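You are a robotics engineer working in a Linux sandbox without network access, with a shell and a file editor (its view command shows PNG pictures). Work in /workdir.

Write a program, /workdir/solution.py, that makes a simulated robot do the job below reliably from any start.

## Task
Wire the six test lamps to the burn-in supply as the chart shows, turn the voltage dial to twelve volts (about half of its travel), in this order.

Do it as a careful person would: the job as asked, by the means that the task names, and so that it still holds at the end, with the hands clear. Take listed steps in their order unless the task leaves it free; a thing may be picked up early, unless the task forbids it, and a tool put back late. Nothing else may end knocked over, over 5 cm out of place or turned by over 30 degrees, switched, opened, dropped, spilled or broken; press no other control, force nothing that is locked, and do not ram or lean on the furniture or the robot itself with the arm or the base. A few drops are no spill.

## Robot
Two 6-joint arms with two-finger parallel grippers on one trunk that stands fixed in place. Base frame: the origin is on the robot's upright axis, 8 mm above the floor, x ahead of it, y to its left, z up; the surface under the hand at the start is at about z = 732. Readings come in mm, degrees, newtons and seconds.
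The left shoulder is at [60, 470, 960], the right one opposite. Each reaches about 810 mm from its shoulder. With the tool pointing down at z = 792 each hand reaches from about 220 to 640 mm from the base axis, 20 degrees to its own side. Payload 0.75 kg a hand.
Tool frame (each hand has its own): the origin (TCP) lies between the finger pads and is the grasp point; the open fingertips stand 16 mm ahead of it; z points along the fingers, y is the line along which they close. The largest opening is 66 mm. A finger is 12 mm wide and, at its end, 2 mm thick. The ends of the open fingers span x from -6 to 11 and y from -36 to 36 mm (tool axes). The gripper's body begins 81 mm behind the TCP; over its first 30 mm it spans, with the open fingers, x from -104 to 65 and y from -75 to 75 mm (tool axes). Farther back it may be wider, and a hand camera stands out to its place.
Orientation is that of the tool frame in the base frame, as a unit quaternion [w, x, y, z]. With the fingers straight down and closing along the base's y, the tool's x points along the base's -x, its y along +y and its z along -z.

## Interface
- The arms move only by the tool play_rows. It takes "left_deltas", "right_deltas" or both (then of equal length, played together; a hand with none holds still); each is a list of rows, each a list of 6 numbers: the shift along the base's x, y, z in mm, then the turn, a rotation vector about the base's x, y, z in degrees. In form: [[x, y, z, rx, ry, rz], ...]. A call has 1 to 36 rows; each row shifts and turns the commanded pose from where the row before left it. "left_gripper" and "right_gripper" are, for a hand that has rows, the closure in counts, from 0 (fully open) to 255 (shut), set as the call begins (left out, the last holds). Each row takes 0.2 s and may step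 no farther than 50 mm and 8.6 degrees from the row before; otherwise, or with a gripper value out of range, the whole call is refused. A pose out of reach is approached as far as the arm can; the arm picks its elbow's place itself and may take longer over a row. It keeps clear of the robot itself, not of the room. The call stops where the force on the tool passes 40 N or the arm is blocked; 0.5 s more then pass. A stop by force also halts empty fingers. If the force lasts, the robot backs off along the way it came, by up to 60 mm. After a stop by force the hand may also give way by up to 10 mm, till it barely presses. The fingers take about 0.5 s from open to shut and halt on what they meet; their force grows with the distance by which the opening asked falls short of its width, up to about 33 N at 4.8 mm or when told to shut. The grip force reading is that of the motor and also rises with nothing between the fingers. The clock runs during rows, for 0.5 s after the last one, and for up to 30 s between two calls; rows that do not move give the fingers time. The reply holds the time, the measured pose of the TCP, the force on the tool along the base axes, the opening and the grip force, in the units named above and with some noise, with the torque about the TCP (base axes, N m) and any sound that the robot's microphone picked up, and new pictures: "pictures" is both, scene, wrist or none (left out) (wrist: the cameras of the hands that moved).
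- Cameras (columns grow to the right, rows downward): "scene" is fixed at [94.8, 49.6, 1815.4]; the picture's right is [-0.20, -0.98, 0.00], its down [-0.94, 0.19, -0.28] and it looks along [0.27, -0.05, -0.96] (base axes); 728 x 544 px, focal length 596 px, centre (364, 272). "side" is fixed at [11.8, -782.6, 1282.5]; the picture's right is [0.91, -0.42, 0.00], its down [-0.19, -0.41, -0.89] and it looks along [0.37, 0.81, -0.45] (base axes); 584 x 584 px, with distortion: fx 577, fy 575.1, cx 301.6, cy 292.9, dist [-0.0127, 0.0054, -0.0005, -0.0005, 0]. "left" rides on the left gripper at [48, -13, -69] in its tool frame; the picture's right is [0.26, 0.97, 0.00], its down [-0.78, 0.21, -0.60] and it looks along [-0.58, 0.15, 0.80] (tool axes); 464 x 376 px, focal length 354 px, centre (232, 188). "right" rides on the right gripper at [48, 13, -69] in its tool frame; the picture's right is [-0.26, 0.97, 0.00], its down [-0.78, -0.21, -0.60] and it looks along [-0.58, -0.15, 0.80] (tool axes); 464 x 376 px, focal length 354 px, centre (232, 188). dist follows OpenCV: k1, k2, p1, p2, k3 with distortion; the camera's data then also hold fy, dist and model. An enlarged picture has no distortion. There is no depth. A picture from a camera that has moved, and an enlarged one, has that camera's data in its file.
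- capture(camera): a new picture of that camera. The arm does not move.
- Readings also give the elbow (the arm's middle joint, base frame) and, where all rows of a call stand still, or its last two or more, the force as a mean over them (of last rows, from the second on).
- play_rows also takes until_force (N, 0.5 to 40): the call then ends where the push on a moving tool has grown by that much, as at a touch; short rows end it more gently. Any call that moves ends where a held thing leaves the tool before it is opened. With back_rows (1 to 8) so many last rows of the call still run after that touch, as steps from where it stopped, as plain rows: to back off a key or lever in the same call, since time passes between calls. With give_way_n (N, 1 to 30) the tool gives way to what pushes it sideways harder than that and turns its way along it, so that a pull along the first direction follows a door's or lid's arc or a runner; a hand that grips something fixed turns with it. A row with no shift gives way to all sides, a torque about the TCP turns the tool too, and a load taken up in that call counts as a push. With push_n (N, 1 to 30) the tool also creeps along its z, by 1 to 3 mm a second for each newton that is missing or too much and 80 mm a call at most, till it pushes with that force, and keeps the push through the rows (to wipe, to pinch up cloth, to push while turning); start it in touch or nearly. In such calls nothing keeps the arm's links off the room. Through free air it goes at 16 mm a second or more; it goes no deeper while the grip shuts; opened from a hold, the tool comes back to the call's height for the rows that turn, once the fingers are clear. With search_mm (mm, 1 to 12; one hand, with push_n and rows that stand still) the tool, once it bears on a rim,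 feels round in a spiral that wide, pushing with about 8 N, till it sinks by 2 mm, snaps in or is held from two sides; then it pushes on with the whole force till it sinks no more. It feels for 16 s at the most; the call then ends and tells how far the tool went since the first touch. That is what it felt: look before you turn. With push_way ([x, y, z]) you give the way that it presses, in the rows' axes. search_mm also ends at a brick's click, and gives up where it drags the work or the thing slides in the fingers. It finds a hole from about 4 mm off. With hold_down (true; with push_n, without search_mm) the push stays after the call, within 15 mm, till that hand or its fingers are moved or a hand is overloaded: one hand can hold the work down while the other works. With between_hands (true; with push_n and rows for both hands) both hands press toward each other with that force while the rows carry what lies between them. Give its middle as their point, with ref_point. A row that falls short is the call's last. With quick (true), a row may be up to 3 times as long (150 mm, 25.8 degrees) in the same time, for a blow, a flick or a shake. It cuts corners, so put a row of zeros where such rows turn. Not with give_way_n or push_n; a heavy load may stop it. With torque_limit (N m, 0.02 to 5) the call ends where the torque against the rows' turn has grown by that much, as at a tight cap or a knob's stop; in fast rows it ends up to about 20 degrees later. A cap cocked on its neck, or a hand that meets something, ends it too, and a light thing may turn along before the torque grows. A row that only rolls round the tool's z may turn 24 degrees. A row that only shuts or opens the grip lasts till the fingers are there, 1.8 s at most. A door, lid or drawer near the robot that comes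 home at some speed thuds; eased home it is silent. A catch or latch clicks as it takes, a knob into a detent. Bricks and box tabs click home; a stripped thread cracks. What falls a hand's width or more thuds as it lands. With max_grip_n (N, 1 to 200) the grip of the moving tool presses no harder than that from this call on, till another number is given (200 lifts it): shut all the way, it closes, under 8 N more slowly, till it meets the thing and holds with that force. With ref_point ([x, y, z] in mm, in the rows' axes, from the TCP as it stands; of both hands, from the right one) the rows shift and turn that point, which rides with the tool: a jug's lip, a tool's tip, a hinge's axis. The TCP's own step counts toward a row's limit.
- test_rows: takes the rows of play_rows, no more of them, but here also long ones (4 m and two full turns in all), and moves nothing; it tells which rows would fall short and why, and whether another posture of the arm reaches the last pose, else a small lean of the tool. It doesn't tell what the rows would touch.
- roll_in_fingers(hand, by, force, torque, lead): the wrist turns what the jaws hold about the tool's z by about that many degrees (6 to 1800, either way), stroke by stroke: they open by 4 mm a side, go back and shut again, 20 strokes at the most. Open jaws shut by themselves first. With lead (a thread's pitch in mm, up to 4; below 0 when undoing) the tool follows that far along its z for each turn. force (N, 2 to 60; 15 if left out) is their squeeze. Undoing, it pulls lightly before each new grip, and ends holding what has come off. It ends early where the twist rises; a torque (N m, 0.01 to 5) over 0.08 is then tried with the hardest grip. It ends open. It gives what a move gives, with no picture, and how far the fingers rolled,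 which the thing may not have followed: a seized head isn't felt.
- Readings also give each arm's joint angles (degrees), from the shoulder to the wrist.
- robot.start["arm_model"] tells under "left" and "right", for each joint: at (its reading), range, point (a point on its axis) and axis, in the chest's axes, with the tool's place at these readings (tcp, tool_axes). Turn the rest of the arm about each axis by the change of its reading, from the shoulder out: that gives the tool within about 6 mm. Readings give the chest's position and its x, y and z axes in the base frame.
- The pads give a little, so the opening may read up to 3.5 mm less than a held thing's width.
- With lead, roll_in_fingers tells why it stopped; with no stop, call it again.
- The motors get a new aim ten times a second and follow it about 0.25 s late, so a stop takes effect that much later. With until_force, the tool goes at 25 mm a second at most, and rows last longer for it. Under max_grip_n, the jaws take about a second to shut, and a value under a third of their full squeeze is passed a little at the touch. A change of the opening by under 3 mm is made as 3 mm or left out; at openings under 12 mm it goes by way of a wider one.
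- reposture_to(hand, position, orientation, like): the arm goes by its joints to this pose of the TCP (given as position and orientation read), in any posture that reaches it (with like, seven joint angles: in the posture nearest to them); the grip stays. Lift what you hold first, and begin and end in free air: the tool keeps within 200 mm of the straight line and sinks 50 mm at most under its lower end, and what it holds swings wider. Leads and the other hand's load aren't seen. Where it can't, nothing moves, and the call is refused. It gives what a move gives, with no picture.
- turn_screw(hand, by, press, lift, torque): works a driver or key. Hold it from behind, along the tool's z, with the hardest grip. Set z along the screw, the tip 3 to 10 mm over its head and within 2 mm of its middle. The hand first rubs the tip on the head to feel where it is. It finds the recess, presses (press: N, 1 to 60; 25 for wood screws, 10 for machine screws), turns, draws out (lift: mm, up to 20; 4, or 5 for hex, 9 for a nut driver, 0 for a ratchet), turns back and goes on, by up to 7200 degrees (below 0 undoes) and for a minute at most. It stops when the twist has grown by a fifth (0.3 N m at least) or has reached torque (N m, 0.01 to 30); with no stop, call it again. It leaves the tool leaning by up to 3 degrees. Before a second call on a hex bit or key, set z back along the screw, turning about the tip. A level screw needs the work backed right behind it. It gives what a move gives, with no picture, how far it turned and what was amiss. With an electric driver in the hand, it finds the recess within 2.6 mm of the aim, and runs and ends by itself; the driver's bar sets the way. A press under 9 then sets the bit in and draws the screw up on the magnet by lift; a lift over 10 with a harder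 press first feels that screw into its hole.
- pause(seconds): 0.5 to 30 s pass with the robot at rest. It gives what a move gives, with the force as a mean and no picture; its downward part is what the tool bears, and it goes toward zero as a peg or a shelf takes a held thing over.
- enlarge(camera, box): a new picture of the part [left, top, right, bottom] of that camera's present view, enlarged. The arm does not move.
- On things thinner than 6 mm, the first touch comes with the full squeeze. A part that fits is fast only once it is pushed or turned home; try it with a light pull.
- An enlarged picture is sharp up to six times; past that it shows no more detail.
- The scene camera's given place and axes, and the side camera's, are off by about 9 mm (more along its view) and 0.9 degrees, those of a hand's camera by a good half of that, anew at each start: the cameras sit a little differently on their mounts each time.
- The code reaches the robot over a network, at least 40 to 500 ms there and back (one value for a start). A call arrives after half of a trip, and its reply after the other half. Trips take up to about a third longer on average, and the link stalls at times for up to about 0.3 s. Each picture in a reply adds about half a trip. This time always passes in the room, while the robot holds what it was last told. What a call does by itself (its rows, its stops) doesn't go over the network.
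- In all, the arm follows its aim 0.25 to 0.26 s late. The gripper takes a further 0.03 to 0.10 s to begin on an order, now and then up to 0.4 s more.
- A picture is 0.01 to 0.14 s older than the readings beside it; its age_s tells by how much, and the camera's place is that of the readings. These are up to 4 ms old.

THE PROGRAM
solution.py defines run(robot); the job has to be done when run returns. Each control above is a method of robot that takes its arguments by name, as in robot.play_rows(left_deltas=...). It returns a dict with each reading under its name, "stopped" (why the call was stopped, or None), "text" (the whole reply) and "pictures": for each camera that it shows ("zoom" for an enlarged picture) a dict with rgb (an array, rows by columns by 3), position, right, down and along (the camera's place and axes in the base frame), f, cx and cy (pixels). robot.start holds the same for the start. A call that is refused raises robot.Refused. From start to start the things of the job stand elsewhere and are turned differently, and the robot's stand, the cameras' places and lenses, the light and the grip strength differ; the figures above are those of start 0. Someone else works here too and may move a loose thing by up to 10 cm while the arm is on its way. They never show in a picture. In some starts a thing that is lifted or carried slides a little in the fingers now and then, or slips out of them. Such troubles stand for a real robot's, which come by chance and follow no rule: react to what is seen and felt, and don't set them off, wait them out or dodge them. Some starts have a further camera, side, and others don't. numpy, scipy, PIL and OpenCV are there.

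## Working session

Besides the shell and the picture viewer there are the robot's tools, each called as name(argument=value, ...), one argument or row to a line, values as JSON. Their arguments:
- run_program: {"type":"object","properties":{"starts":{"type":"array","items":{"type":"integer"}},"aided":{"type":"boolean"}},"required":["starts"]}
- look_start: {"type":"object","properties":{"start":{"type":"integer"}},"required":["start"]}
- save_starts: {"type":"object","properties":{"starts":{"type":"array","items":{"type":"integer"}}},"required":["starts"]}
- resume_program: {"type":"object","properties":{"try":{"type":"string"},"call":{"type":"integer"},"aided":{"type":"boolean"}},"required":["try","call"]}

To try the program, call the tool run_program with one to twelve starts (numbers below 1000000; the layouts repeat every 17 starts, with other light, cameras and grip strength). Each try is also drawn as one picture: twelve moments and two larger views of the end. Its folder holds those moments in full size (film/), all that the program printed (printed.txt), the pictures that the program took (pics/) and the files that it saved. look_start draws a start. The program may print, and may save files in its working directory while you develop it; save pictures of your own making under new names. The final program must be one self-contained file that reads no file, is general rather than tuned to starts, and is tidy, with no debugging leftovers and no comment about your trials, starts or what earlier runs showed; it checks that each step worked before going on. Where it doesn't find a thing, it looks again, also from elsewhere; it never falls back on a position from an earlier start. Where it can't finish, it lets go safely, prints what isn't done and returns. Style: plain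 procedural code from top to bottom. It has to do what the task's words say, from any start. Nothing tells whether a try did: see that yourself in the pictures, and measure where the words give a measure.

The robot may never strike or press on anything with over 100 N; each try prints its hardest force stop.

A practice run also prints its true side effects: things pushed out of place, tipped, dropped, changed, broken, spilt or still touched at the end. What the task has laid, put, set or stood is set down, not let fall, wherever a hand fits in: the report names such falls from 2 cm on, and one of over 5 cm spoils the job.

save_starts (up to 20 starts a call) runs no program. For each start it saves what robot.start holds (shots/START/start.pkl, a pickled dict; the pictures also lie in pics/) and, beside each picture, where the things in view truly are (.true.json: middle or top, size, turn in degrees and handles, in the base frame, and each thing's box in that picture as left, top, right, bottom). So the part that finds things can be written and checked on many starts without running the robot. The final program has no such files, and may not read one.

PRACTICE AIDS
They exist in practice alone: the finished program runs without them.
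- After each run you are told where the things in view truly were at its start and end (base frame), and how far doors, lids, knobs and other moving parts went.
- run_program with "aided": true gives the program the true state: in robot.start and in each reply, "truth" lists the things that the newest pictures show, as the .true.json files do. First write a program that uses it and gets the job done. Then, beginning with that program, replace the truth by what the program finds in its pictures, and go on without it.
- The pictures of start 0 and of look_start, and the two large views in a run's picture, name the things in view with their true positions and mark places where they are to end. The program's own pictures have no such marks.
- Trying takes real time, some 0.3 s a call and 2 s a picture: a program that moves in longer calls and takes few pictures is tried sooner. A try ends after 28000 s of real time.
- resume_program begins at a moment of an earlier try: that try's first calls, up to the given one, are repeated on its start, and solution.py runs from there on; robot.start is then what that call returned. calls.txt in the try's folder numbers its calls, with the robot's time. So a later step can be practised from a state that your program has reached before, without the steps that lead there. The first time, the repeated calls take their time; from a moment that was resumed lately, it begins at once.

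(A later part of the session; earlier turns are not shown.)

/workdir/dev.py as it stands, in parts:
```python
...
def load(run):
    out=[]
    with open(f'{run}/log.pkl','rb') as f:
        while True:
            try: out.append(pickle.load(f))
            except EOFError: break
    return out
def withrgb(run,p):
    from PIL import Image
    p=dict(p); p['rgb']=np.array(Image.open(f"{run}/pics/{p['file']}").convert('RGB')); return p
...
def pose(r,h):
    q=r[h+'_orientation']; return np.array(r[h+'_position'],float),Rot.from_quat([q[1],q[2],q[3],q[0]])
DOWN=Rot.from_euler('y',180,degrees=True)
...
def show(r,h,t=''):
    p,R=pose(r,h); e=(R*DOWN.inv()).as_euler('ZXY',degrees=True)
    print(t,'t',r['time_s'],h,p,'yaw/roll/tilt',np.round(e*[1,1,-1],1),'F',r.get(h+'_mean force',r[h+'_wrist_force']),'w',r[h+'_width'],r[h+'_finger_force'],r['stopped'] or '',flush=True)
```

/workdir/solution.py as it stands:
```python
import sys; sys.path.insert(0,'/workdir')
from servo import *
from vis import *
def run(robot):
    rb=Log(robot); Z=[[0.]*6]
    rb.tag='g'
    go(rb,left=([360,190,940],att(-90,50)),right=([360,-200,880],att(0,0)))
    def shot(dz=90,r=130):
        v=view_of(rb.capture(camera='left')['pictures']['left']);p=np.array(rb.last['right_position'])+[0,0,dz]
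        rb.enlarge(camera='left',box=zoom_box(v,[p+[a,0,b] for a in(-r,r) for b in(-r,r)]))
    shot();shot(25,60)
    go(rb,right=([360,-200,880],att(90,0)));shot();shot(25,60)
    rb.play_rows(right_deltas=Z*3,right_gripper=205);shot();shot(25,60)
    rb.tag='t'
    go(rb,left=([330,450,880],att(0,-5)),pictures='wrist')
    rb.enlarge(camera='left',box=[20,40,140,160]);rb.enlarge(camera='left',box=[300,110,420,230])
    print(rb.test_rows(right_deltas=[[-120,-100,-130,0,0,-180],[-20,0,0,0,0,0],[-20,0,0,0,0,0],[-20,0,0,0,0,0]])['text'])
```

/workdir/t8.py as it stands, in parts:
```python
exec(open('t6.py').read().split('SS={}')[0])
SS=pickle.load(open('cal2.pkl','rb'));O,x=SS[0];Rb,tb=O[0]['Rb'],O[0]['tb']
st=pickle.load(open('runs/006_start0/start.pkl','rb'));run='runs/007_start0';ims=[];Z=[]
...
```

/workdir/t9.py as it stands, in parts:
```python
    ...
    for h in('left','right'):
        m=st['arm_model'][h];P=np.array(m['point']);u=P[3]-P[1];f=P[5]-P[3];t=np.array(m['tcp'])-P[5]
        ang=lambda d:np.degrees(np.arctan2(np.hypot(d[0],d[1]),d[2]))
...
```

```bash
cd /workdir && cat > src/a_base.py <<'E'
"""Wires the six test lamps to the burn-in supply, then sets its dial to twelve volts.

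Lengths are in mm and poses are 4x4 matrices. Places are in the bench frame unless said
otherwise: its origin lies on the bench under the middle of the supply's front face, x points
into that face, y to the left and z up. A plug's own frame has its origin in the middle of its
body and x along its pin.
"""
from types import SimpleNamespace

import cv2
import numpy as np
from numpy.linalg import inv, norm
from scipy.optimize import least_squares
from scipy.spatial.transform import Rotation

X, Y, Z = np.eye(3)

# The rig: the supply and the lamp holders are screwed down in one row.
SOCKET_Y = {"A": 390., "B": 295., "C": 200., "D": -200., "E": -295., "F": -390.,
            "1": 105., "2": 63., "3": 21., "4": -21., "5": -63., "6": -105.}
SOCKET_Z, SOCKET_RADIUS = 42., 3.3
FACE_FOOT, BAND_FOOT, BAND_TOP, BOX_TOP = 2.1, 55.1, 82.6, 84.
FACES = [(0., 138.4)] + [(SOCKET_Y[name], 31.4) for name in "ABCDEF"]

# A plug, measured from the middle of its body.
PLUG_HALF = np.array([14., 6.5, 6.5])
PIN_END = 24.

FINGER_END = 16.
STILL = [0.] * 6


# ---------------------------------------------------------------- geometry

def unit(vectors):
    return vectors / np.maximum(norm(vectors, axis=-1, keepdims=True), 1e-9)


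def grid(*axes):
    """Every combination of the axes' values, one to a row."""
    return np.stack(np.meshgrid(*axes, indexing="ij"), -1).reshape(-1, len(axes)).astype(float)


def spin(axis, angle):
    """Rotation matrices about the coordinate axis with this index."""
    i, j = (axis + 1) % 3, (axis + 2) % 3
    matrix = np.zeros(np.shape(angle) + (3, 3))
    matrix[..., axis, axis] = 1
    matrix[..., i, i] = matrix[..., j, j] = np.cos(angle)
    matrix[..., j, i], matrix[..., i, j] = np.sin(angle), -np.sin(angle)
    return matrix


def turn(vector):
    return Rotation.from_rotvec(vector).as_matrix()


def turn_between(first, second):
    """The rotation vector that takes the first pose's axes to the second's."""
    return Rotation.from_matrix(second[..., :3, :3] @ first[..., :3, :3].swapaxes(-1, -2)).as_rotvec()


def frame(position=(0, 0, 0), rotation=np.eye(3)):
    pose = np.zeros(np.broadcast_shapes(np.shape(position)[:-1], np.shape(rotation)[:-2]) + (4, 4))
    pose[..., :3, :3], pose[..., :3, 3], pose[..., 3, 3] = rotation, position, 1
    return pose


def place(pose):
    return pose[..., :3, 3]


def shifted(pose, shift):
    return frame(shift) @ pose


def transform(pose, points):
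    return np.asarray(points, float) @ pose[..., :3, :3].swapaxes(-1, -2) + pose[..., None, :3, 3]


def difference(first, second):
    """Shift and rotation vector from the first pose to the second."""
    return np.concatenate([place(second) - place(first), turn_between(first, second)], -1)


def attitude(yaw, tilt, roll=0.):
    """Tool axes: fingers down, tilted forward, rolled sideways, then turned (degrees)."""
    return spin(2, np.radians(yaw)) @ spin(0, np.radians(roll)) @ spin(1, np.radians(180 - tilt))


# ---------------------------------------------------------------- pictures

def reported_pose(picture):
    axes = np.transpose([picture["right"], picture["down"], picture["along"]])
    return frame(picture["position"], Rotation.from_matrix(axes).as_matrix())


def make_view(picture, pose):
    """A picture with its camera's pose; `clear` marks the pixels that the robot does not cover."""
    rgb = np.ascontiguousarray(picture["rgb"], np.uint8)
    return SimpleNamespace(rgb=rgb, pose=pose, focal=picture["f"], clear=np.ones(rgb.shape[:2], np.float32),
                           centre=np.array([picture["cx"], picture["cy"]]) - .5)


def reposed(view, pose):
    return SimpleNamespace(**{**vars(view), "pose": pose})


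def project(view, points):
    local = (np.asarray(points, float) - place(view.pose)) @ view.pose[:3, :3]
    return local[..., :2] / np.maximum(local[..., 2:], 1.) * view.focal + view.centre


def sample(image, pixels):
    """The image's values at these pixels; zero outside it."""
    count = pixels.size // 2
    table = np.zeros((count // 1024 + 1, 1024, 2), np.float32)
    table.reshape(-1, 2)[:count] = pixels.reshape(-1, 2)
    values = cv2.remap(image, table, None, cv2.INTER_LINEAR, borderMode=cv2.BORDER_CONSTANT)
    return values.reshape((-1,) + image.shape[2:])[:count].reshape(pixels.shape[:-1] + image.shape[2:])


def blurred(image, sigma):
    return cv2.GaussianBlur(image.astype(np.float32), (0, 0), sigma)


def ramp(values, zero, one):
    return np.clip((values - zero) / (one - zero), 0, 1)


def enlarge(job, camera, view, points):
    """An enlarged view of these points, from a camera that has not moved since it took the view."""
    pixels, size = project(view, points), np.array(view.rgb.shape[1::-1])
    low = np.clip(pixels.min(0), 0, size - 40)
    high = np.clip(pixels.max(0), low + 40, size)
    reply = job.robot.enlarge(camera=camera, box=[int(edge) for edge in (*low, *high)])
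    return make_view(reply["pictures"]["zoom"], view.pose)

E
cat > src/b_arm.py <<'E'

# ---------------------------------------------------------------- arms

# How far each joint's aim has to lead it before friction lets it go.
DEAD_BAND = np.radians([.17, 1., .45, .12, .2, .2])
# Spread of an arm's unknowns: joint offsets, sag of four joints, shift and turn of its camera.
ERROR_SPREAD = np.array([.02] * 3 + [.06] * 3 + [.03] * 4 + [6.] * 3 + [.01] * 3)


def read_pose(reply, name):
    w, x, y, z = reply[name + "_orientation"]
    return frame(reply[name + "_position"], Rotation.from_quat([x, y, z, w]).as_matrix())


def make_arm(start, name, side):
    model = start["arm_model"][name]
    chain = np.array([model["point"][1], model["point"][3], model["point"][5], model["tcp"]])
    arm = SimpleNamespace(name=name, side=side, shoulder=chain[0] + start["chest position"],
                          links=norm(np.diff(chain, axis=0), axis=1), lead=np.zeros(6),
                          error=np.zeros(len(ERROR_SPREAD)), sightings=[], finger_fit=None,
                          mount=inv(read_pose(start, name)) @ reported_pose(start["pictures"][name]))
    read_arm(arm, start)
    return arm


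def read_arm(arm, reply):
    arm.joints = inverse_kinematics(arm, read_pose(reply, arm.name))
    arm.width = reply[arm.name + "_width"]
    arm.force = np.array(reply.get(arm.name + "_mean force", reply[arm.name + "_wrist_force"]))


def kinematics(arm, joints):
    """The tool's pose in the base frame."""
    waist, shoulder, elbow, roll, pitch, twist = np.moveaxis(joints, -1, 0)
    upper = spin(2, waist) @ spin(1, shoulder)
    fore = upper @ spin(1, elbow)
    hand = fore @ spin(2, roll) @ spin(1, pitch) @ spin(2, twist)
    reach = sum(length * link[..., 2] for length, link in zip(arm.links, (upper, fore, hand)))
    return frame(arm.shoulder + reach, hand)


def inverse_kinematics(arm, pose):
    """The joints for a pose in the base frame; the elbow is straight if it is out of reach."""
    upper, fore, hand = arm.links
    x, y, z = np.moveaxis(place(pose) - hand * pose[..., :3, 2] - arm.shoulder, -1, 0)
    waist = np.arctan2(y, x)
    elbow = np.arccos(np.clip((x * x + y * y + z * z - upper ** 2 - fore ** 2) / (2 * upper * fore), -1, 1))
    shoulder = np.arctan2(np.hypot(x, y), z) - np.arctan2(fore * np.sin(elbow), upper + fore * np.cos(elbow))
    wrist = spin(1, -shoulder - elbow) @ spin(2, -waist) @ pose[..., :3, :3]
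    return np.stack([waist, shoulder, elbow, np.arctan2(wrist[..., 1, 2], wrist[..., 0, 2]),
                     np.arccos(np.clip(wrist[..., 2, 2], -1, 1)),
                     np.arctan2(wrist[..., 2, 1], -wrist[..., 2, 0])], -1)


def joint_errors(arm, joints):
    """How far the joints truly stand from their readings: an offset, and sag under the arm's weight."""
    nudged = joints[..., None, :] + np.eye(6) * 1e-4
    lever = (kinematics(arm, nudged)[..., 2, 3] - kinematics(arm, joints)[..., None, 2, 3]) / 1e-4
    return arm.error[:6] + np.r_[0, arm.error[6:10], 0] * lever / 500


def bench_pose(job):
    return frame(job.bench[:3], spin(2, job.bench[3]))


def tool_pose(job, arm, joints=None):
    """Where the tool truly is at these readings, or at the present ones."""
    joints = arm.joints if joints is None else joints
    return inv(bench_pose(job)) @ kinematics(arm, joints + joint_errors(arm, joints))


def joints_for(job, arm, pose):
    """The readings at which the tool truly has this pose."""
    true = inverse_kinematics(arm, bench_pose(job) @ pose)
    return true - joint_errors(arm, true - joint_errors(arm, true))


def camera_mount(arm):
    return frame(place(arm.mount) + arm.error[10:13], turn(arm.error[13:]) @ arm.mount[:3, :3])


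def closure(opening):
    """The gripper's counts for an opening."""
    return int(np.clip(round(255 * (1 - opening / 66)), 0, 255))


def route(arm, start, end, step):
    """Joints along a straight line of the tool, with the wrist turning evenly."""
    first, last = kinematics(arm, start), kinematics(arm, end)
    count = int(max(norm(place(last) - place(first)) / step, norm(turn_between(first, last)) / .11,
                    np.abs(end - start).max() / .16)) + 1
    poses = kinematics(arm, np.linspace(start, end, count + 1))
    poses[:, :3, 3] = np.linspace(place(first), place(last), count + 1)
    return list(inverse_kinematics(arm, poses[1:]))


def rows_along(arm, path):
    """Rows that take the joints along the path, each joint led by its dead band; and the last aim."""
    rows, joints, lead = [], arm.joints, arm.lead
    for following in path:
        before = kinematics(arm, joints + lead)
        lead = np.where(np.abs(following - joints) > 2e-4, np.sign(following - joints) * DEAD_BAND, lead)
        joints = following
        row = difference(before, kinematics(arm, joints + lead))
        row[3:] = np.degrees(row[3:])
        parts = int(max(norm(row[:3]) / 48, norm(row[3:]) / 8.3)) + 1
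        rows += [(row / parts).tolist()] * parts
    return rows, joints + lead


def play(job, paths, rest=1, **options):
    """Plays joint paths, given as (arm, path) pairs, together; tells why it stopped, if it did."""
    plans = [(arm, *rows_along(arm, path)) for arm, path in paths]
    count = max(len(rows) for _, rows, _ in plans) + rest
    for first in range(0, count, 36):
        deltas = {arm.name + "_deltas": (rows + [STILL] * count)[first:min(first + 36, count)]
                  for arm, rows, _ in plans}
        job.reply = job.robot.play_rows(**deltas, **options)
        if job.reply["stopped"]:
            break
    for arm in job.arms:
        read_arm(arm, job.reply)
    for arm, _, aim in plans:
        arm.lead = np.zeros(6) if job.reply["stopped"] else np.clip(aim - arm.joints, -DEAD_BAND, DEAD_BAND)
    return job.reply["stopped"]


def path_through(job, arm, poses, step=40.):
    path = [arm.joints]
    for pose in poses:
        path += route(arm, path[-1], joints_for(job, arm, pose), step)
    return path[1:]


def move(job, arm, *poses, step=40., opening=None, **options):
    """Takes the tool through these poses."""
    if opening is not None:
        options[arm.name + "_gripper"] = closure(opening)
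    return play(job, [(arm, path_through(job, arm, poses, step))], **options)


def settle(job, arm, target, point=(0, 0, FINGER_END), tolerance=.6, tries=4):
    """Corrects what friction has left, for one point of the tool; the stiff shoulder rests if it can."""
    offset, weights = frame(point), np.array([1, 1, 1, 25, 25, 25])
    for _ in range(tries):
        now = tool_pose(job, arm) @ offset
        miss = difference(now, target @ offset)
        if norm(miss[:3]) < tolerance and norm(miss[3:]) < .035:
            return True
        slopes = difference(now, tool_pose(job, arm, arm.joints + np.eye(6) * 1e-4) @ offset).T / 1e-4
        if abs(np.linalg.lstsq(slopes, miss)[0][1]) < .01:
            slopes[:, 1] = 0
        change = np.linalg.lstsq(slopes * weights[:, None], miss * weights)[0]
        if np.abs(change).max() > .3 or play(job, [(arm, [arm.joints + change])]):
            return False
    return norm(place(tool_pose(job, arm) @ offset) - place(target @ offset)) < 3 * tolerance

E
cat > src/c_rig.py <<'E'

# ---------------------------------------------------------------- fitting edges

def edge(point, tangent, bright, spread):
    """A bit of an edge: where it is, how it runs, its brighter side, and how well it is known."""
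    return [*point, *tangent, *bright, spread]


def rig_edges(eye, from_above=False):
    """The edges of the rig's faces that show well from this place."""
    edges = []
    for middle, half in FACES:
        sight = unit(np.array([0, middle, SOCKET_Z]) - eye)
        facing = sight[0] > .12
        for y in middle + np.linspace(3 - half, half - 3, int(half / 2.5)):
            if from_above or facing and eye[2] > 115:
                edges.append(edge((0, y, BAND_TOP), Y, Z + X, .2))
            if facing:
                edges += [edge((0, y, BAND_FOOT), Y, -Z, .1), edge((0, y, FACE_FOOT), Y, Z, .35)]
        for side in (-1, 1) if facing else ():
            y = middle + side * half
            outward = side * unit(np.array([0, y, SOCKET_Z]) - eye)[1]
            if outward > .05:
                edges += [edge((0, y, z), Z, -side * Y, .5) for z in range(6, 52, 5)]
            elif outward < -.1:
                edges += [edge((0, y, z), Z, side * Y, .3) for z in range(58, 81, 3)]
    for y in SOCKET_Y.values():
        centre = np.array([0, y, SOCKET_Z])
        if unit(centre - eye)[0] > .12:
            for axes in spin(0, np.arange(12) * np.pi / 6):
                edges.append(edge(centre + SOCKET_RADIUS * axes[1], axes[2], axes[1], .1))
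    if from_above:
        edges += [edge((99.5, y, BOX_TOP - .5), Y, -X, .5) for y in range(-130, 131, 8)]
        edges += [edge((x, side * 139.5, BOX_TOP - .5), X, -side * Y, .5)
                  for x in range(6, 95, 4) for side in (-1, 1)]
    return np.array(edges).reshape(-1, 10)


def finger_outline(side, opening):
    """A finger as its own camera sees it: the tip's far and near corner, and the edges that leave them."""
    return (np.array([-5.1, side * opening / 2, FINGER_END]), np.array([-.39, side * .11, -1]),
            np.array([5.1, side * (opening / 2 + 1.5), FINGER_END]), np.array([.19, side * .46, -1]))


def finger_edges(opening):
    edges = []
    for side in (-1, 1):
        far, far_way, near, near_way = finger_outline(side, opening)
        edges += [edge(far + along * X, X, -side * Y, .1) for along in np.linspace(1.5, 8.5, 10)]
        for along in np.linspace(2, 22, 14):
            edges.append(edge(far + along * far_way, far_way, -side * Y, .1))
            edges.append(edge(near + along * near_way, near_way, X, .1))
    return np.array(edges)


def find_edges(view, image, edges, reach):
    """Looks across each edge for the step in brightness, within this many mm.

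    Gives the edges found, their offsets in pixels, and how these grow as the edges shift.
    """
    pixels = project(view, edges[:, :3])
    local = transform(inv(view.pose), edges[:, :3])
    shown = (local[:, 2] > 30) & (sample(view.clear, pixels) > .99)
    edges, pixels, local = edges[shown], pixels[shown], local[shown]
    across = unit(project(view, edges[:, :3] + .1 * edges[:, 3:6]) - pixels)[:, ::-1] * [-1, 1]
    brightward = project(view, edges[:, :3] + .1 * edges[:, 6:9]) - pixels
    across *= np.sign((brightward * across).sum(1, keepdims=True))
    slopes = np.c_[across, -(across * local[:, :2]).sum(1) / local[:, 2]] @ view.pose[:3, :3].T
    slopes *= view.focal / local[:, 2:]
    scale = norm(slopes, axis=1, keepdims=True)
    span = np.maximum(reach * scale, 2.)
    share = np.linspace(-1, 1, int(min(4 * span.max(initial=4), 160)) | 1)
    steps = share * span
    line = pixels[:, None] + steps[..., None] * across[:, None]
    bright, dark = sample(image, line + across[:, None]), sample(image, line - across[:, None])
    rise = (bright - dark) * (sample(view.clear, line - 2 * across[:, None]) > .99)
    best = (rise / (bright + dark + 40) * (1 - .4 * share ** 2)).argmax(1, keepdims=True)
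    weights = np.maximum(rise - .5 * np.take_along_axis(rise, best, 1), 0)
    weights *= np.abs(steps - np.take_along_axis(steps, best, 1)) < 3.5
    offsets = (weights * steps).sum(1) / (weights.sum(1) + 1e-6)
    found, margin = pixels + offsets[:, None] * across, np.clip(1.2 * scale, 2, 6) * across
    bright, dark = sample(image, found + margin), sample(image, found - margin)
    good = (bright > 1.35 * dark + 6) & (bright > 35) & (np.abs(share[best[:, 0]]) < 1)
    return edges[good], offsets[good], slopes[good]


def fit_camera(views, edges, pivot, spread, reaches, channel=0):
    """Moves the camera of these views till the edges lie on their pictures.

    `spread` is how far it may be off, in mm at the pivot and in radians. The result has the pose,
    how many edges agree with it, and the weights of a shift and turn about the pivot away from it.
    """
    images = [blurred(view.rgb[..., channel], .8) for view in views]
    prior = np.diag(np.repeat(spread, 3) ** -2.)
    pose, total = views[0].pose, np.zeros(6)
    for reach in reaches:
        parts = [find_edges(reposed(view, pose), image, edges, reach) for view, image in zip(views, images)]
        found, offsets, slopes = map(np.concatenate, zip(*parts))
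        design = -np.c_[slopes, np.cross(found[:, :3] - pivot, slopes)]
        noise = np.hypot(.3, found[:, 9] * norm(slopes, axis=1))
        change = np.zeros(6)
        for softness in (6 * reach, 3 * reach, 1.5 * reach, 2.5):
            weights = .25 / (noise * (1 + ((offsets - design @ change) / (noise * softness)) ** 2)) ** 2
            normal = design.T @ (design * weights[:, None]) + prior
            change = np.linalg.solve(normal, design.T @ (weights * offsets) - prior @ total)
        pose = frame(pivot + change[:3], turn(change[3:])) @ frame(-pivot) @ pose
        pivot, total = pivot + change[:3], total + change
    return SimpleNamespace(pose=pose, pivot=pivot, covariance=inv(normal), found=len(found),
                           agreeing=int((np.abs(offsets - design @ change) < 2.5 * noise).sum()))


def is_sound(fit):
    return fit.agreeing > max(50, .65 * fit.found)


# ---------------------------------------------------------------- finding the rig

def find_supply(view):
    """The supply's white top with its red switch, in a view in the base frame: score, x, y and turn."""
    xs, ys = np.arange(250, 850, 2.), np.arange(-350, 350, 2.)
    plan = sample(view.rgb, project(view, grid(xs, ys, [824]).reshape(len(xs), -1, 3))).astype(np.float32)
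    white = ramp(plan.min(2) / (np.percentile(plan.min(2), 97) + 1), .55, .8)
    red = ramp((plan[..., 0] - plan[..., 1:].max(2)) / (plan[..., 0] + 10), .1, .3)
    patch = grid(range(-70, 71, 2), range(-160, 161, 2), [0]).reshape(71, 161, 3)
    matches = []
    for yaw in np.radians(np.arange(-15, 15.1, 1.5)):
        local = (patch @ spin(2, yaw))[..., :2]
        off_top = (np.abs(local) - [50, 140]).max(2)
        off_switch = (np.abs(local - [-3, 8]) - [10, 7]).max(2)
        score = sum(weight * cv2.filter2D(image, -1, area / area.sum()) for weight, image, area in (
            (1, white, off_top < 0), (-1, white, np.abs(off_top - 6) < 6),
            (.3, red, off_switch < 0), (-.9, red, np.abs(off_switch - 12) < 8)))
        i, j = np.unravel_index(score.argmax(), score.shape)
        matches.append((score[i, j], xs[i] - 50 * np.cos(yaw), ys[j] - 50 * np.sin(yaw), yaw))
    return max(matches)


def likely_turns(view, count=6):
    """Poses of a hand camera, turned by up to 12 degrees, in which its picture looks most like the rig."""
    rgb = blurred(view.rgb, 1.5)
    light = np.log(rgb[..., 0] + 15)
    mat = ramp(rgb[..., 0] / (rgb[..., 1] + 1), .7, .45) * ramp(rgb[..., 1], 25, 50)
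    turns = grid(np.linspace(-.21, .21, 31), np.linspace(-.21, .21, 31), np.linspace(-.18, .18, 7))
    poses = view.pose @ frame(rotation=turn(turns))
    ys = np.concatenate([middle + np.arange(10 - half, half - 5, 14) for middle, half in FACES])

    def along_row(image, x, z, places=ys):
        local = transform(inv(poses), grid([x], places, [z]))
        return sample(image, project(reposed(view, frame()), local))

    band_top, band_foot = along_row(light, 0, 76), along_row(light, 0, 62)
    top = ramp(along_row(light, 8, 88) - band_top, 0, .6) * (band_top > 2.5)
    face = ramp(along_row(light, 0, 48) - band_foot, 0, .4) * (band_foot > 2.5) * (1 - along_row(mat, 0, 48))
    foot = along_row(mat, -6, -5) * (1 - along_row(mat, 0, 10)) * ramp(along_row(light, 0, 10), 3.9, 4.2)
    score = (top * face + face * foot + top * face * foot + .3 * (top + face + foot)).sum(1)
    gaps = np.outer([-1, 1], [153, 247, 342, 435]).ravel()
    score *= 1 + 1.5 * along_row(mat, 0, 4, gaps).sum(1) / (score.max() + 1e-6)
    best = []
    for _ in range(count):
        best.append(score.argmax())
        score[norm((turns - turns[best[-1]])[:, :2], axis=1) < .035] = -1
    return poses[best]


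def hide_fingers(arm, view):
    own = reposed(view, camera_mount(arm))
    for side in (-1, 1):
        far, far_way, near, near_way = finger_outline(side, arm.width - 2)
        corners = np.array([far, far + 12 * X, near + 2 * X, far + 70 * far_way, near + 2 * X + 70 * near_way,
                            far + 70 * far_way + side * 70 * Y])
        cv2.fillConvexPoly(view.clear, cv2.convexHull(project(own, corners).astype(np.int32)), 0)
    return view


def hand_view(job, arm):
    picture = job.robot.capture(camera=arm.name)["pictures"][arm.name]
    return hide_fingers(arm, make_view(picture, tool_pose(job, arm) @ camera_mount(arm)))


def sighting(fit, joints, slack):
    """A camera fit as an observation for the calibration; `slack` is what the model cannot explain."""
    anchor = inv(fit.pose) @ frame(fit.pivot)
    weights = inv(np.linalg.cholesky(fit.covariance + np.diag(np.repeat(slack, 3) ** 2)))
    return joints, anchor, frame(fit.pivot), weights


def calibrate(job):
    """Finds the bench's pose and the arms' errors that explain all that the hand cameras have seen."""
    seen = [[np.array(column) for column in zip(*arm.sightings)] for arm in job.arms]

    def misfit(unknowns):
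        job.bench = job.rough_bench + unknowns[:4] * [20, 20, 12, .03]
        misses = [unknowns]
        for arm, scaled, columns in zip(job.arms, unknowns[4:].reshape(2, -1), seen):
            arm.error = scaled * ERROR_SPREAD
            if arm.finger_fit:
                _, anchor, measured, weights = arm.finger_fit
                misses.append(weights @ difference(camera_mount(arm) @ anchor, measured))
            if columns:
                joints, anchor, measured, weights = columns
                miss = difference(tool_pose(job, arm, joints) @ camera_mount(arm) @ anchor, measured)
                misses.append((weights @ miss[..., None]).ravel())
        return np.concatenate(misses)

    job.unknowns = least_squares(misfit, job.unknowns, loss="soft_l1", f_scale=2, max_nfev=25, ftol=1e-4).x
    misfit(job.unknowns)

E
cat > build.py <<'E'
#!/usr/bin/env python3
"""build.py [final] : src/*.py -> lib.py (dev) and solution.py"""
import glob,sys,re
text=''.join(open(f).read() for f in sorted(glob.glob('/workdir/src/*.py')))
open('/workdir/lib.py','w').write(text)
if 'final' in sys.argv:
    open('/workdir/solution.py','w').write(''.join(l for l in text.splitlines(True) if '#DEV' not in l).rstrip()+'\n')
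elif len(sys.argv)>1:
    open('/workdir/solution.py','w').write(text+open(sys.argv[1]).read())
E
python build.py; cat > t1.py <<'E'
import pickle,time,dev
from lib import *
np.set_printoptions(precision=1,suppress=True,linewidth=200)
SS=pickle.load(open('cal2.pkl','rb'));ims=[];D=[]
for s,(O,x) in SS.items():
    st=pickle.load(open(f'runs/006_start{s}/start.pkl','rb'))
    job=SimpleNamespace(arms=[make_arm(st,'left',1),make_arm(st,'right',-1)],unknowns=np.zeros(36))
    job.rough_bench=np.r_[O[0]['tb'],np.arctan2(O[0]['Rb'][1,0],O[0]['Rb'][0,0])];FF=[]
    for arm in job.arms:
        V=[]
        for o in O:
            if o['h']!=arm.name:continue
            read_arm(arm,o['r']);v=make_view(dict(rgb=o['v']['rgb'],f=o['v']['f'],cx=o['v']['c'][0]+.5,cy=o['v']['c'][1]+.5),frame(o['o'],o['R']));V.append((v,arm.joints,o['tp']))
        c=reposed(V[0][0],arm.mount);c.rgb=np.max([v[0].rgb for v in V[:4]],0)
        f=fit_camera([c],finger_edges(66),16*Z,(6,.01),(12,10,7,4,2,1,1),1);FF.append(f)
        im=c.rgb.copy()
        for u in project(reposed(c,f.pose),finger_edges(66)[:,:3]):cv2.circle(im,tuple(int(a+.5) for a in u),0,(255,0,0),-1)
        ims.append(im[:260][::-1,::-1])
        arm.error[10:13]=place(f.pose)-place(arm.mount);arm.error[13:]=turn_between(arm.mount,f.pose)
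        for v,q,tp in V:
            g=fit_camera([hide_fingers(arm,v)],rig_edges(place(v.pose)),tp,(15,.05),(4,3,2,1.5))
            if is_sound(g):arm.sightings.append(sighting(g,q,(.4,.002)))
    t=time.time();calibrate(job);print('start',s,time.time()-t,job.bench-job.rough_bench)
    for arm,f in zip(job.arms,FF):
        a=sighting(f,None,(.3,.003));d=difference(a[2],camera_mount(arm)@a[1]);D.append(d*[1,arm.side,1,1,1,1])
        j,an,me,w=[np.array(c) for c in zip(*arm.sightings)];m=difference(tool_pose(job,arm,j)@camera_mount(arm)@an,me)
        print(' ',len(j),arm.error[:10]*57.3,arm.error[10:13],arm.error[13:]*57.3,'fing',f.agreeing,f.found,d*[1,1,1,57,57,57],'rms',np.median(abs(m),0)*[1,1,1,57,57,57]*1.5)
print(np.mean(D,0),np.std(D,0))
cv2.imwrite('v/a.png',np.vstack([np.hstack(ims[4*i:4*i+4]) for i in range(3)])[...,::-1])
E
python t1.py
```

```text
start 0 0.3730735778808594 [ 7.9  5.2 11.   0. ]
  11 [ 1.3 -0.  -1.1 -3.4  0.2 -1.7  0.1 -1.  -0.2  1. ] [ 5.  -1.6 -3.4] [-0.  -0.3 -0. ] fing 75 75 [ 4.  -0.7  1.5  0.2 -0.4  0.3] rms [0.9 0.8 0.5 0.2 0.3 0.1]
  14 [ 1.3 -0.2 -0.7 -4.6 -0.5 -5.5 -0.2 -0.8 -1.   0.4] [10.7 -1.6 -3.4] [ 0.8  0.1 -0.1] fing 76 76 [ 3.6 -0.1  1.1  0.3 -0.1 -0.3] rms [0.6 0.8 0.6 0.2 0.4 0.3]
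start 1 0.21539926528930664 [24.2 -3.5 -1.7 -0. ]
  13 [-0.5 -0.2 -0.7  1.2 -2.3  1.2  0.1 -1.2 -1.8  0.4] [ 8.1  4.1 -3.6] [-0.1 -0.3 -0. ] fing 76 76 [ 4.4 -0.1  2.8 -0.1 -0.4  0.1] rms [0.6 1.4 0.5 0.3 0.5 0.4]
  12 [-0.3 -1.   0.7  1.5 -2.7  4.8 -0.3  0.  -0.5 -1.3] [ 0.5  0.2 -0.6] [-0.2 -0.2  0.1] fing 76 76 [ 3.5 -1.3  1.8 -0.2 -0.5  0.2] rms [1.7 1.4 0.5 0.2 0.4 0.2]
start 2 0.2960038185119629 [ 7.5 -2.9  2.6 -0. ]
  13 [ 0.9 -0.6 -0.1 -2.3 -0.3 -2.4  0.  -0.7 -0.2  0.8] [ 6.4 -2.1 -8.2] [ 0.1 -0.1 -0.1] fing 76 76 [ 3.7 -0.6  0.4  0.3 -0.3 -0.2] rms [1.  0.6 0.9 0.2 0.4 0.2]
  13 [ 0.7  0.3 -1.1 -2.5  0.2 -2.4 -0.2 -0.8 -1.   0.6] [  3.5   0.  -14.9] [-0.2 -0.3 -0.1] fing 76 76 [ 2.8 -0.6 -0.5 -0.3 -0.2 -0.5] rms [1.8 0.3 1.1 0.1 1.  0.1]
start 4 0.34506916999816895 [-21.2   8.6  12.4   0. ]
  12 [-0.5  0.1 -0.7  3.3  1.1 -2.6 -0.2 -1.  -0.5  0.9] [ -2.8  -6.5 -12.7] [-0.3  0.2 -0. ] fing 76 76 [ 2.6 -0.3 -1.3 -0.  -0.2  0.2] rms [1.  0.6 1.2 0.2 1.  0.2]
  14 [ 0.2 -0.2 -0.7  0.3 -0.1  3.7 -0.  -0.5 -0.6  0.3] [1.2 5.  5.4] [-0.1 -0.5  0.1] fing 76 76 [ 3.2  0.6  0.8  0.  -0.4 -0.4] rms [0.5 0.4 0.3 0.2 0.5 0.2]
start 6 0.21667194366455078 [10.7 -5.9  7.6 -0. ]
  14 [-0.8 -0.4 -0.3  2.  -1.4 -0.7 -0.  -0.7 -0.8  0.1] [ 2.8 -3.  -0.8] [ 0.  -0.3 -0. ] fing 76 76 [ 3.9 -0.4  2.4  0.1 -0.5  0.2] rms [1.6 0.9 0.8 0.3 0.6 0.3]
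  13 [-0.2  0.2 -0.7 -0.4  0.3 -3.3  0.  -0.9 -0.1  0.3] [-4.2  1.1  3.6] [ 0.5 -0.5 -0.1] fing 75 76 [ 2.8  0.5  0.2  0.2 -0.4 -0.4] rms [0.9 0.4 0.5 0.1 0.6 0.1]
start 13 0.21251225471496582 [ 13.7 -14.3   1.8   0. ]
  13 [ 0.7 -0.5 -0.4  0.3  2.2  5.3 -0.2 -0.9 -0.8  1.1] [-2.4 -1.2  1.6] [ 0.3 -0.1  0.1] fing 76 76 [ 3.6  0.   0.3  0.4 -0.4 -0. ] rms [0.9 0.5 0.4 0.1 0.4 0.1]
  14 [ 1.2 -0.4 -0.5 -1.2 -1.9  0.2  0.1 -1.6 -0.7  0.6] [-2.6 -2.1  4.8] [-0.2 -0.7  0. ] fing 75 75 [ 3.7 -0.6  1.7 -0.2 -0.7 -0.4] rms [0.5 1.1 1.  0.2 0.5 0.1]
[ 3.5 -0.1  0.9  0.  -0.  -0. ] [0.5 0.6 1.1 0.  0.  0. ]
```

View /workdir/v/a.png

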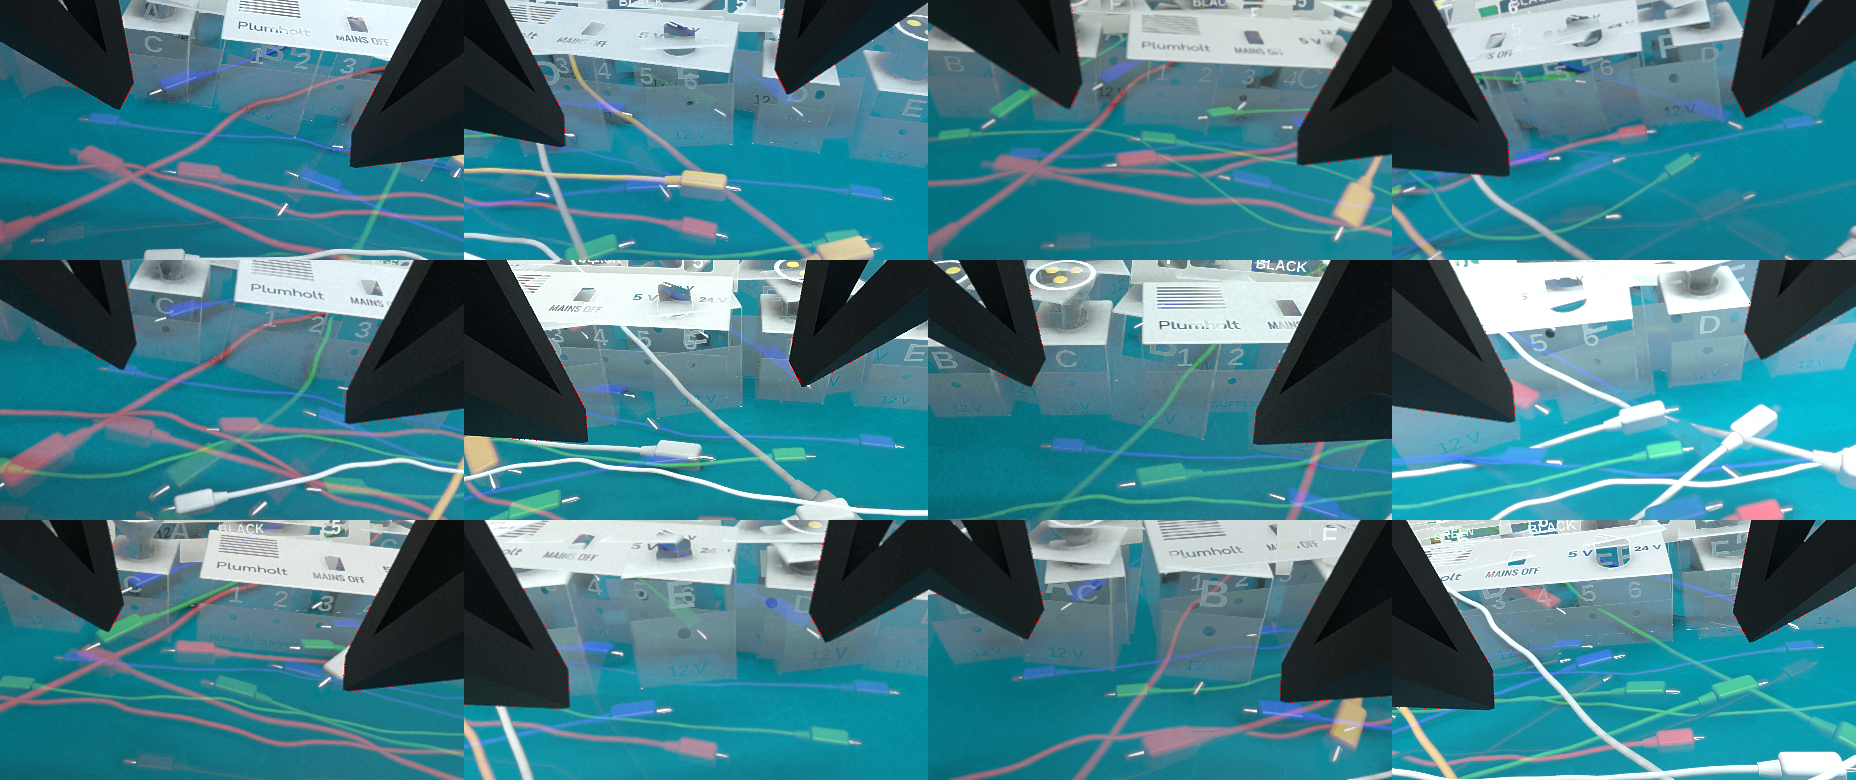

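```bash
cd /workdir && python - <<'E'
import re
def sub(f,a,b,n=1):
    s=open(f).read(); assert a in s,(f,a); open(f,'w').write(s.replace(a,b))
sub('src/a_base.py','FINGER_END = 16.\n','# The tool\'s frame is taken between the ends of the fingers; this is their place from the TCP.\nFINGERTIPS = np.array([3.5, 0., 16.5])\n')
sub('src/b_arm.py','''mount=inv(read_pose(start, name)) @ reported_pose(start["pictures"][name]))
''','''mount=inv(tool) @ reported_pose(start["pictures"][name]))
''')
sub('src/b_arm.py','''    arm = SimpleNamespace(name=name''','''    tool = read_pose(start, name) @ frame(FINGERTIPS)
    arm = SimpleNamespace(name=name''')
sub('src/b_arm.py','''joints + joint_errors(arm, joints))
''','''joints + joint_errors(arm, joints)) @ frame(FINGERTIPS)
''')
sub('src/b_arm.py','bench_pose(job) @ pose)','bench_pose(job) @ pose @ frame(-FINGERTIPS))')
sub('src/b_arm.py','point=(0, 0, FINGER_END)','point=(0, 0, 0)')
sub('src/b_arm.py',"The tool's pose in the base frame","The TCP's pose in the base frame")
sub('src/c_rig.py','FINGER_END','0')
E
cat > ed.py <<'E'
def sub(f,a,b):
    f='/workdir/src/'+f if '/' not in f else f
    s=open(f).read(); assert s.count(a)==1,(f,s.count(a),a); open(f,'w').write(s.replace(a,b))
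def setdef(f,name,text):
    """replace the top-level function `name` by text"""
    import re
    f='/workdir/src/'+f; s=open(f).read()
    m=re.search(r'^def '+name+r'\(.*?(?=^\n\n\S|\Z|^\n\Z)',s,re.S|re.M); assert m,name
    open(f,'w').write(s[:m.start()]+(text.strip('\n')+'\n' if text else '')+s[m.end()+(0 if text else 2):])
E
python build.py; cat > t2.py <<'E'
import pickle,time,dev,json
from lib import *
np.set_printoptions(precision=1,suppress=True,linewidth=200)
ims=[];OUT={}
for s in (0,1,2,4,6,13):
    run=f'runs/006_start{s}';L=dev.load(run);P=lambda e,c:dev.withrgb(run,e['reply']['pictures'][c])
    p=P(L[0],'scene');v=make_view(p,reported_pose(p));sc,x,y,yaw=find_supply(v);B=frame((x,y,740),spin(2,yaw));pose=inv(B)@v.pose
    f=fit_camera([make_view(P(e,'zoom'),pose) for e in L if e['tag']=='row'],rig_edges(place(pose),True),np.array([50,0,84.]),(15,.015),(10,7,5,3,2,2))
    T=[make_view(P(e,'zoom'),f.pose) for e in L if e['tag']=='tile'];OUT[s]=T
    G=grid(np.arange(10,-280,-.8),np.arange(520,-520,-.8),[10]).reshape(363,-1,3);im=np.zeros(G.shape,np.uint8)
    for t in T:
        u=project(t,G);m=sample(t.clear,u)>.99;im[m]=sample(t.rgb,u)[m]
    ims.append(im);print(s,sc,f.agreeing,f.found,place(f.pose),np.sqrt(np.diag(f.covariance))*[1,1,1,57,57,57])
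pickle.dump(OUT,open('tiles.pkl','wb'))
cv2.imwrite('v/a.png',np.vstack([ims[i] for i in (1,2,3,5)])[...,::-1])
E
python t2.py
```

```text
0 1.1043963 855 855 [-390.3   73.1 1086.9] [0.1 0.1 0.3 0.1 0.1 0. ]
1 1.0728523 368 370 [-111.6 -742.6  754.3] [0.2 0.9 0.9 0.1 0.1 0. ]
2 1.0071436 238 238 [ -37.4 -129.9 1099.6] [0.1 0.2 2.1 0.8 0.7 0. ]
4 1.0220723 309 310 [  93.5 -209.6 1097.9] [0.2 0.2 1.5 0.4 0.7 0. ]
6 0.9392386 269 269 [  99.5    0.1 1115.1] [0.1 0.3 0.8 0.7 0.7 0.1]
13 1.1408079 847 877 [-268.4 -353.1 1076.2] [0.2 0.2 0.6 0.1 0.1 0. ]
```

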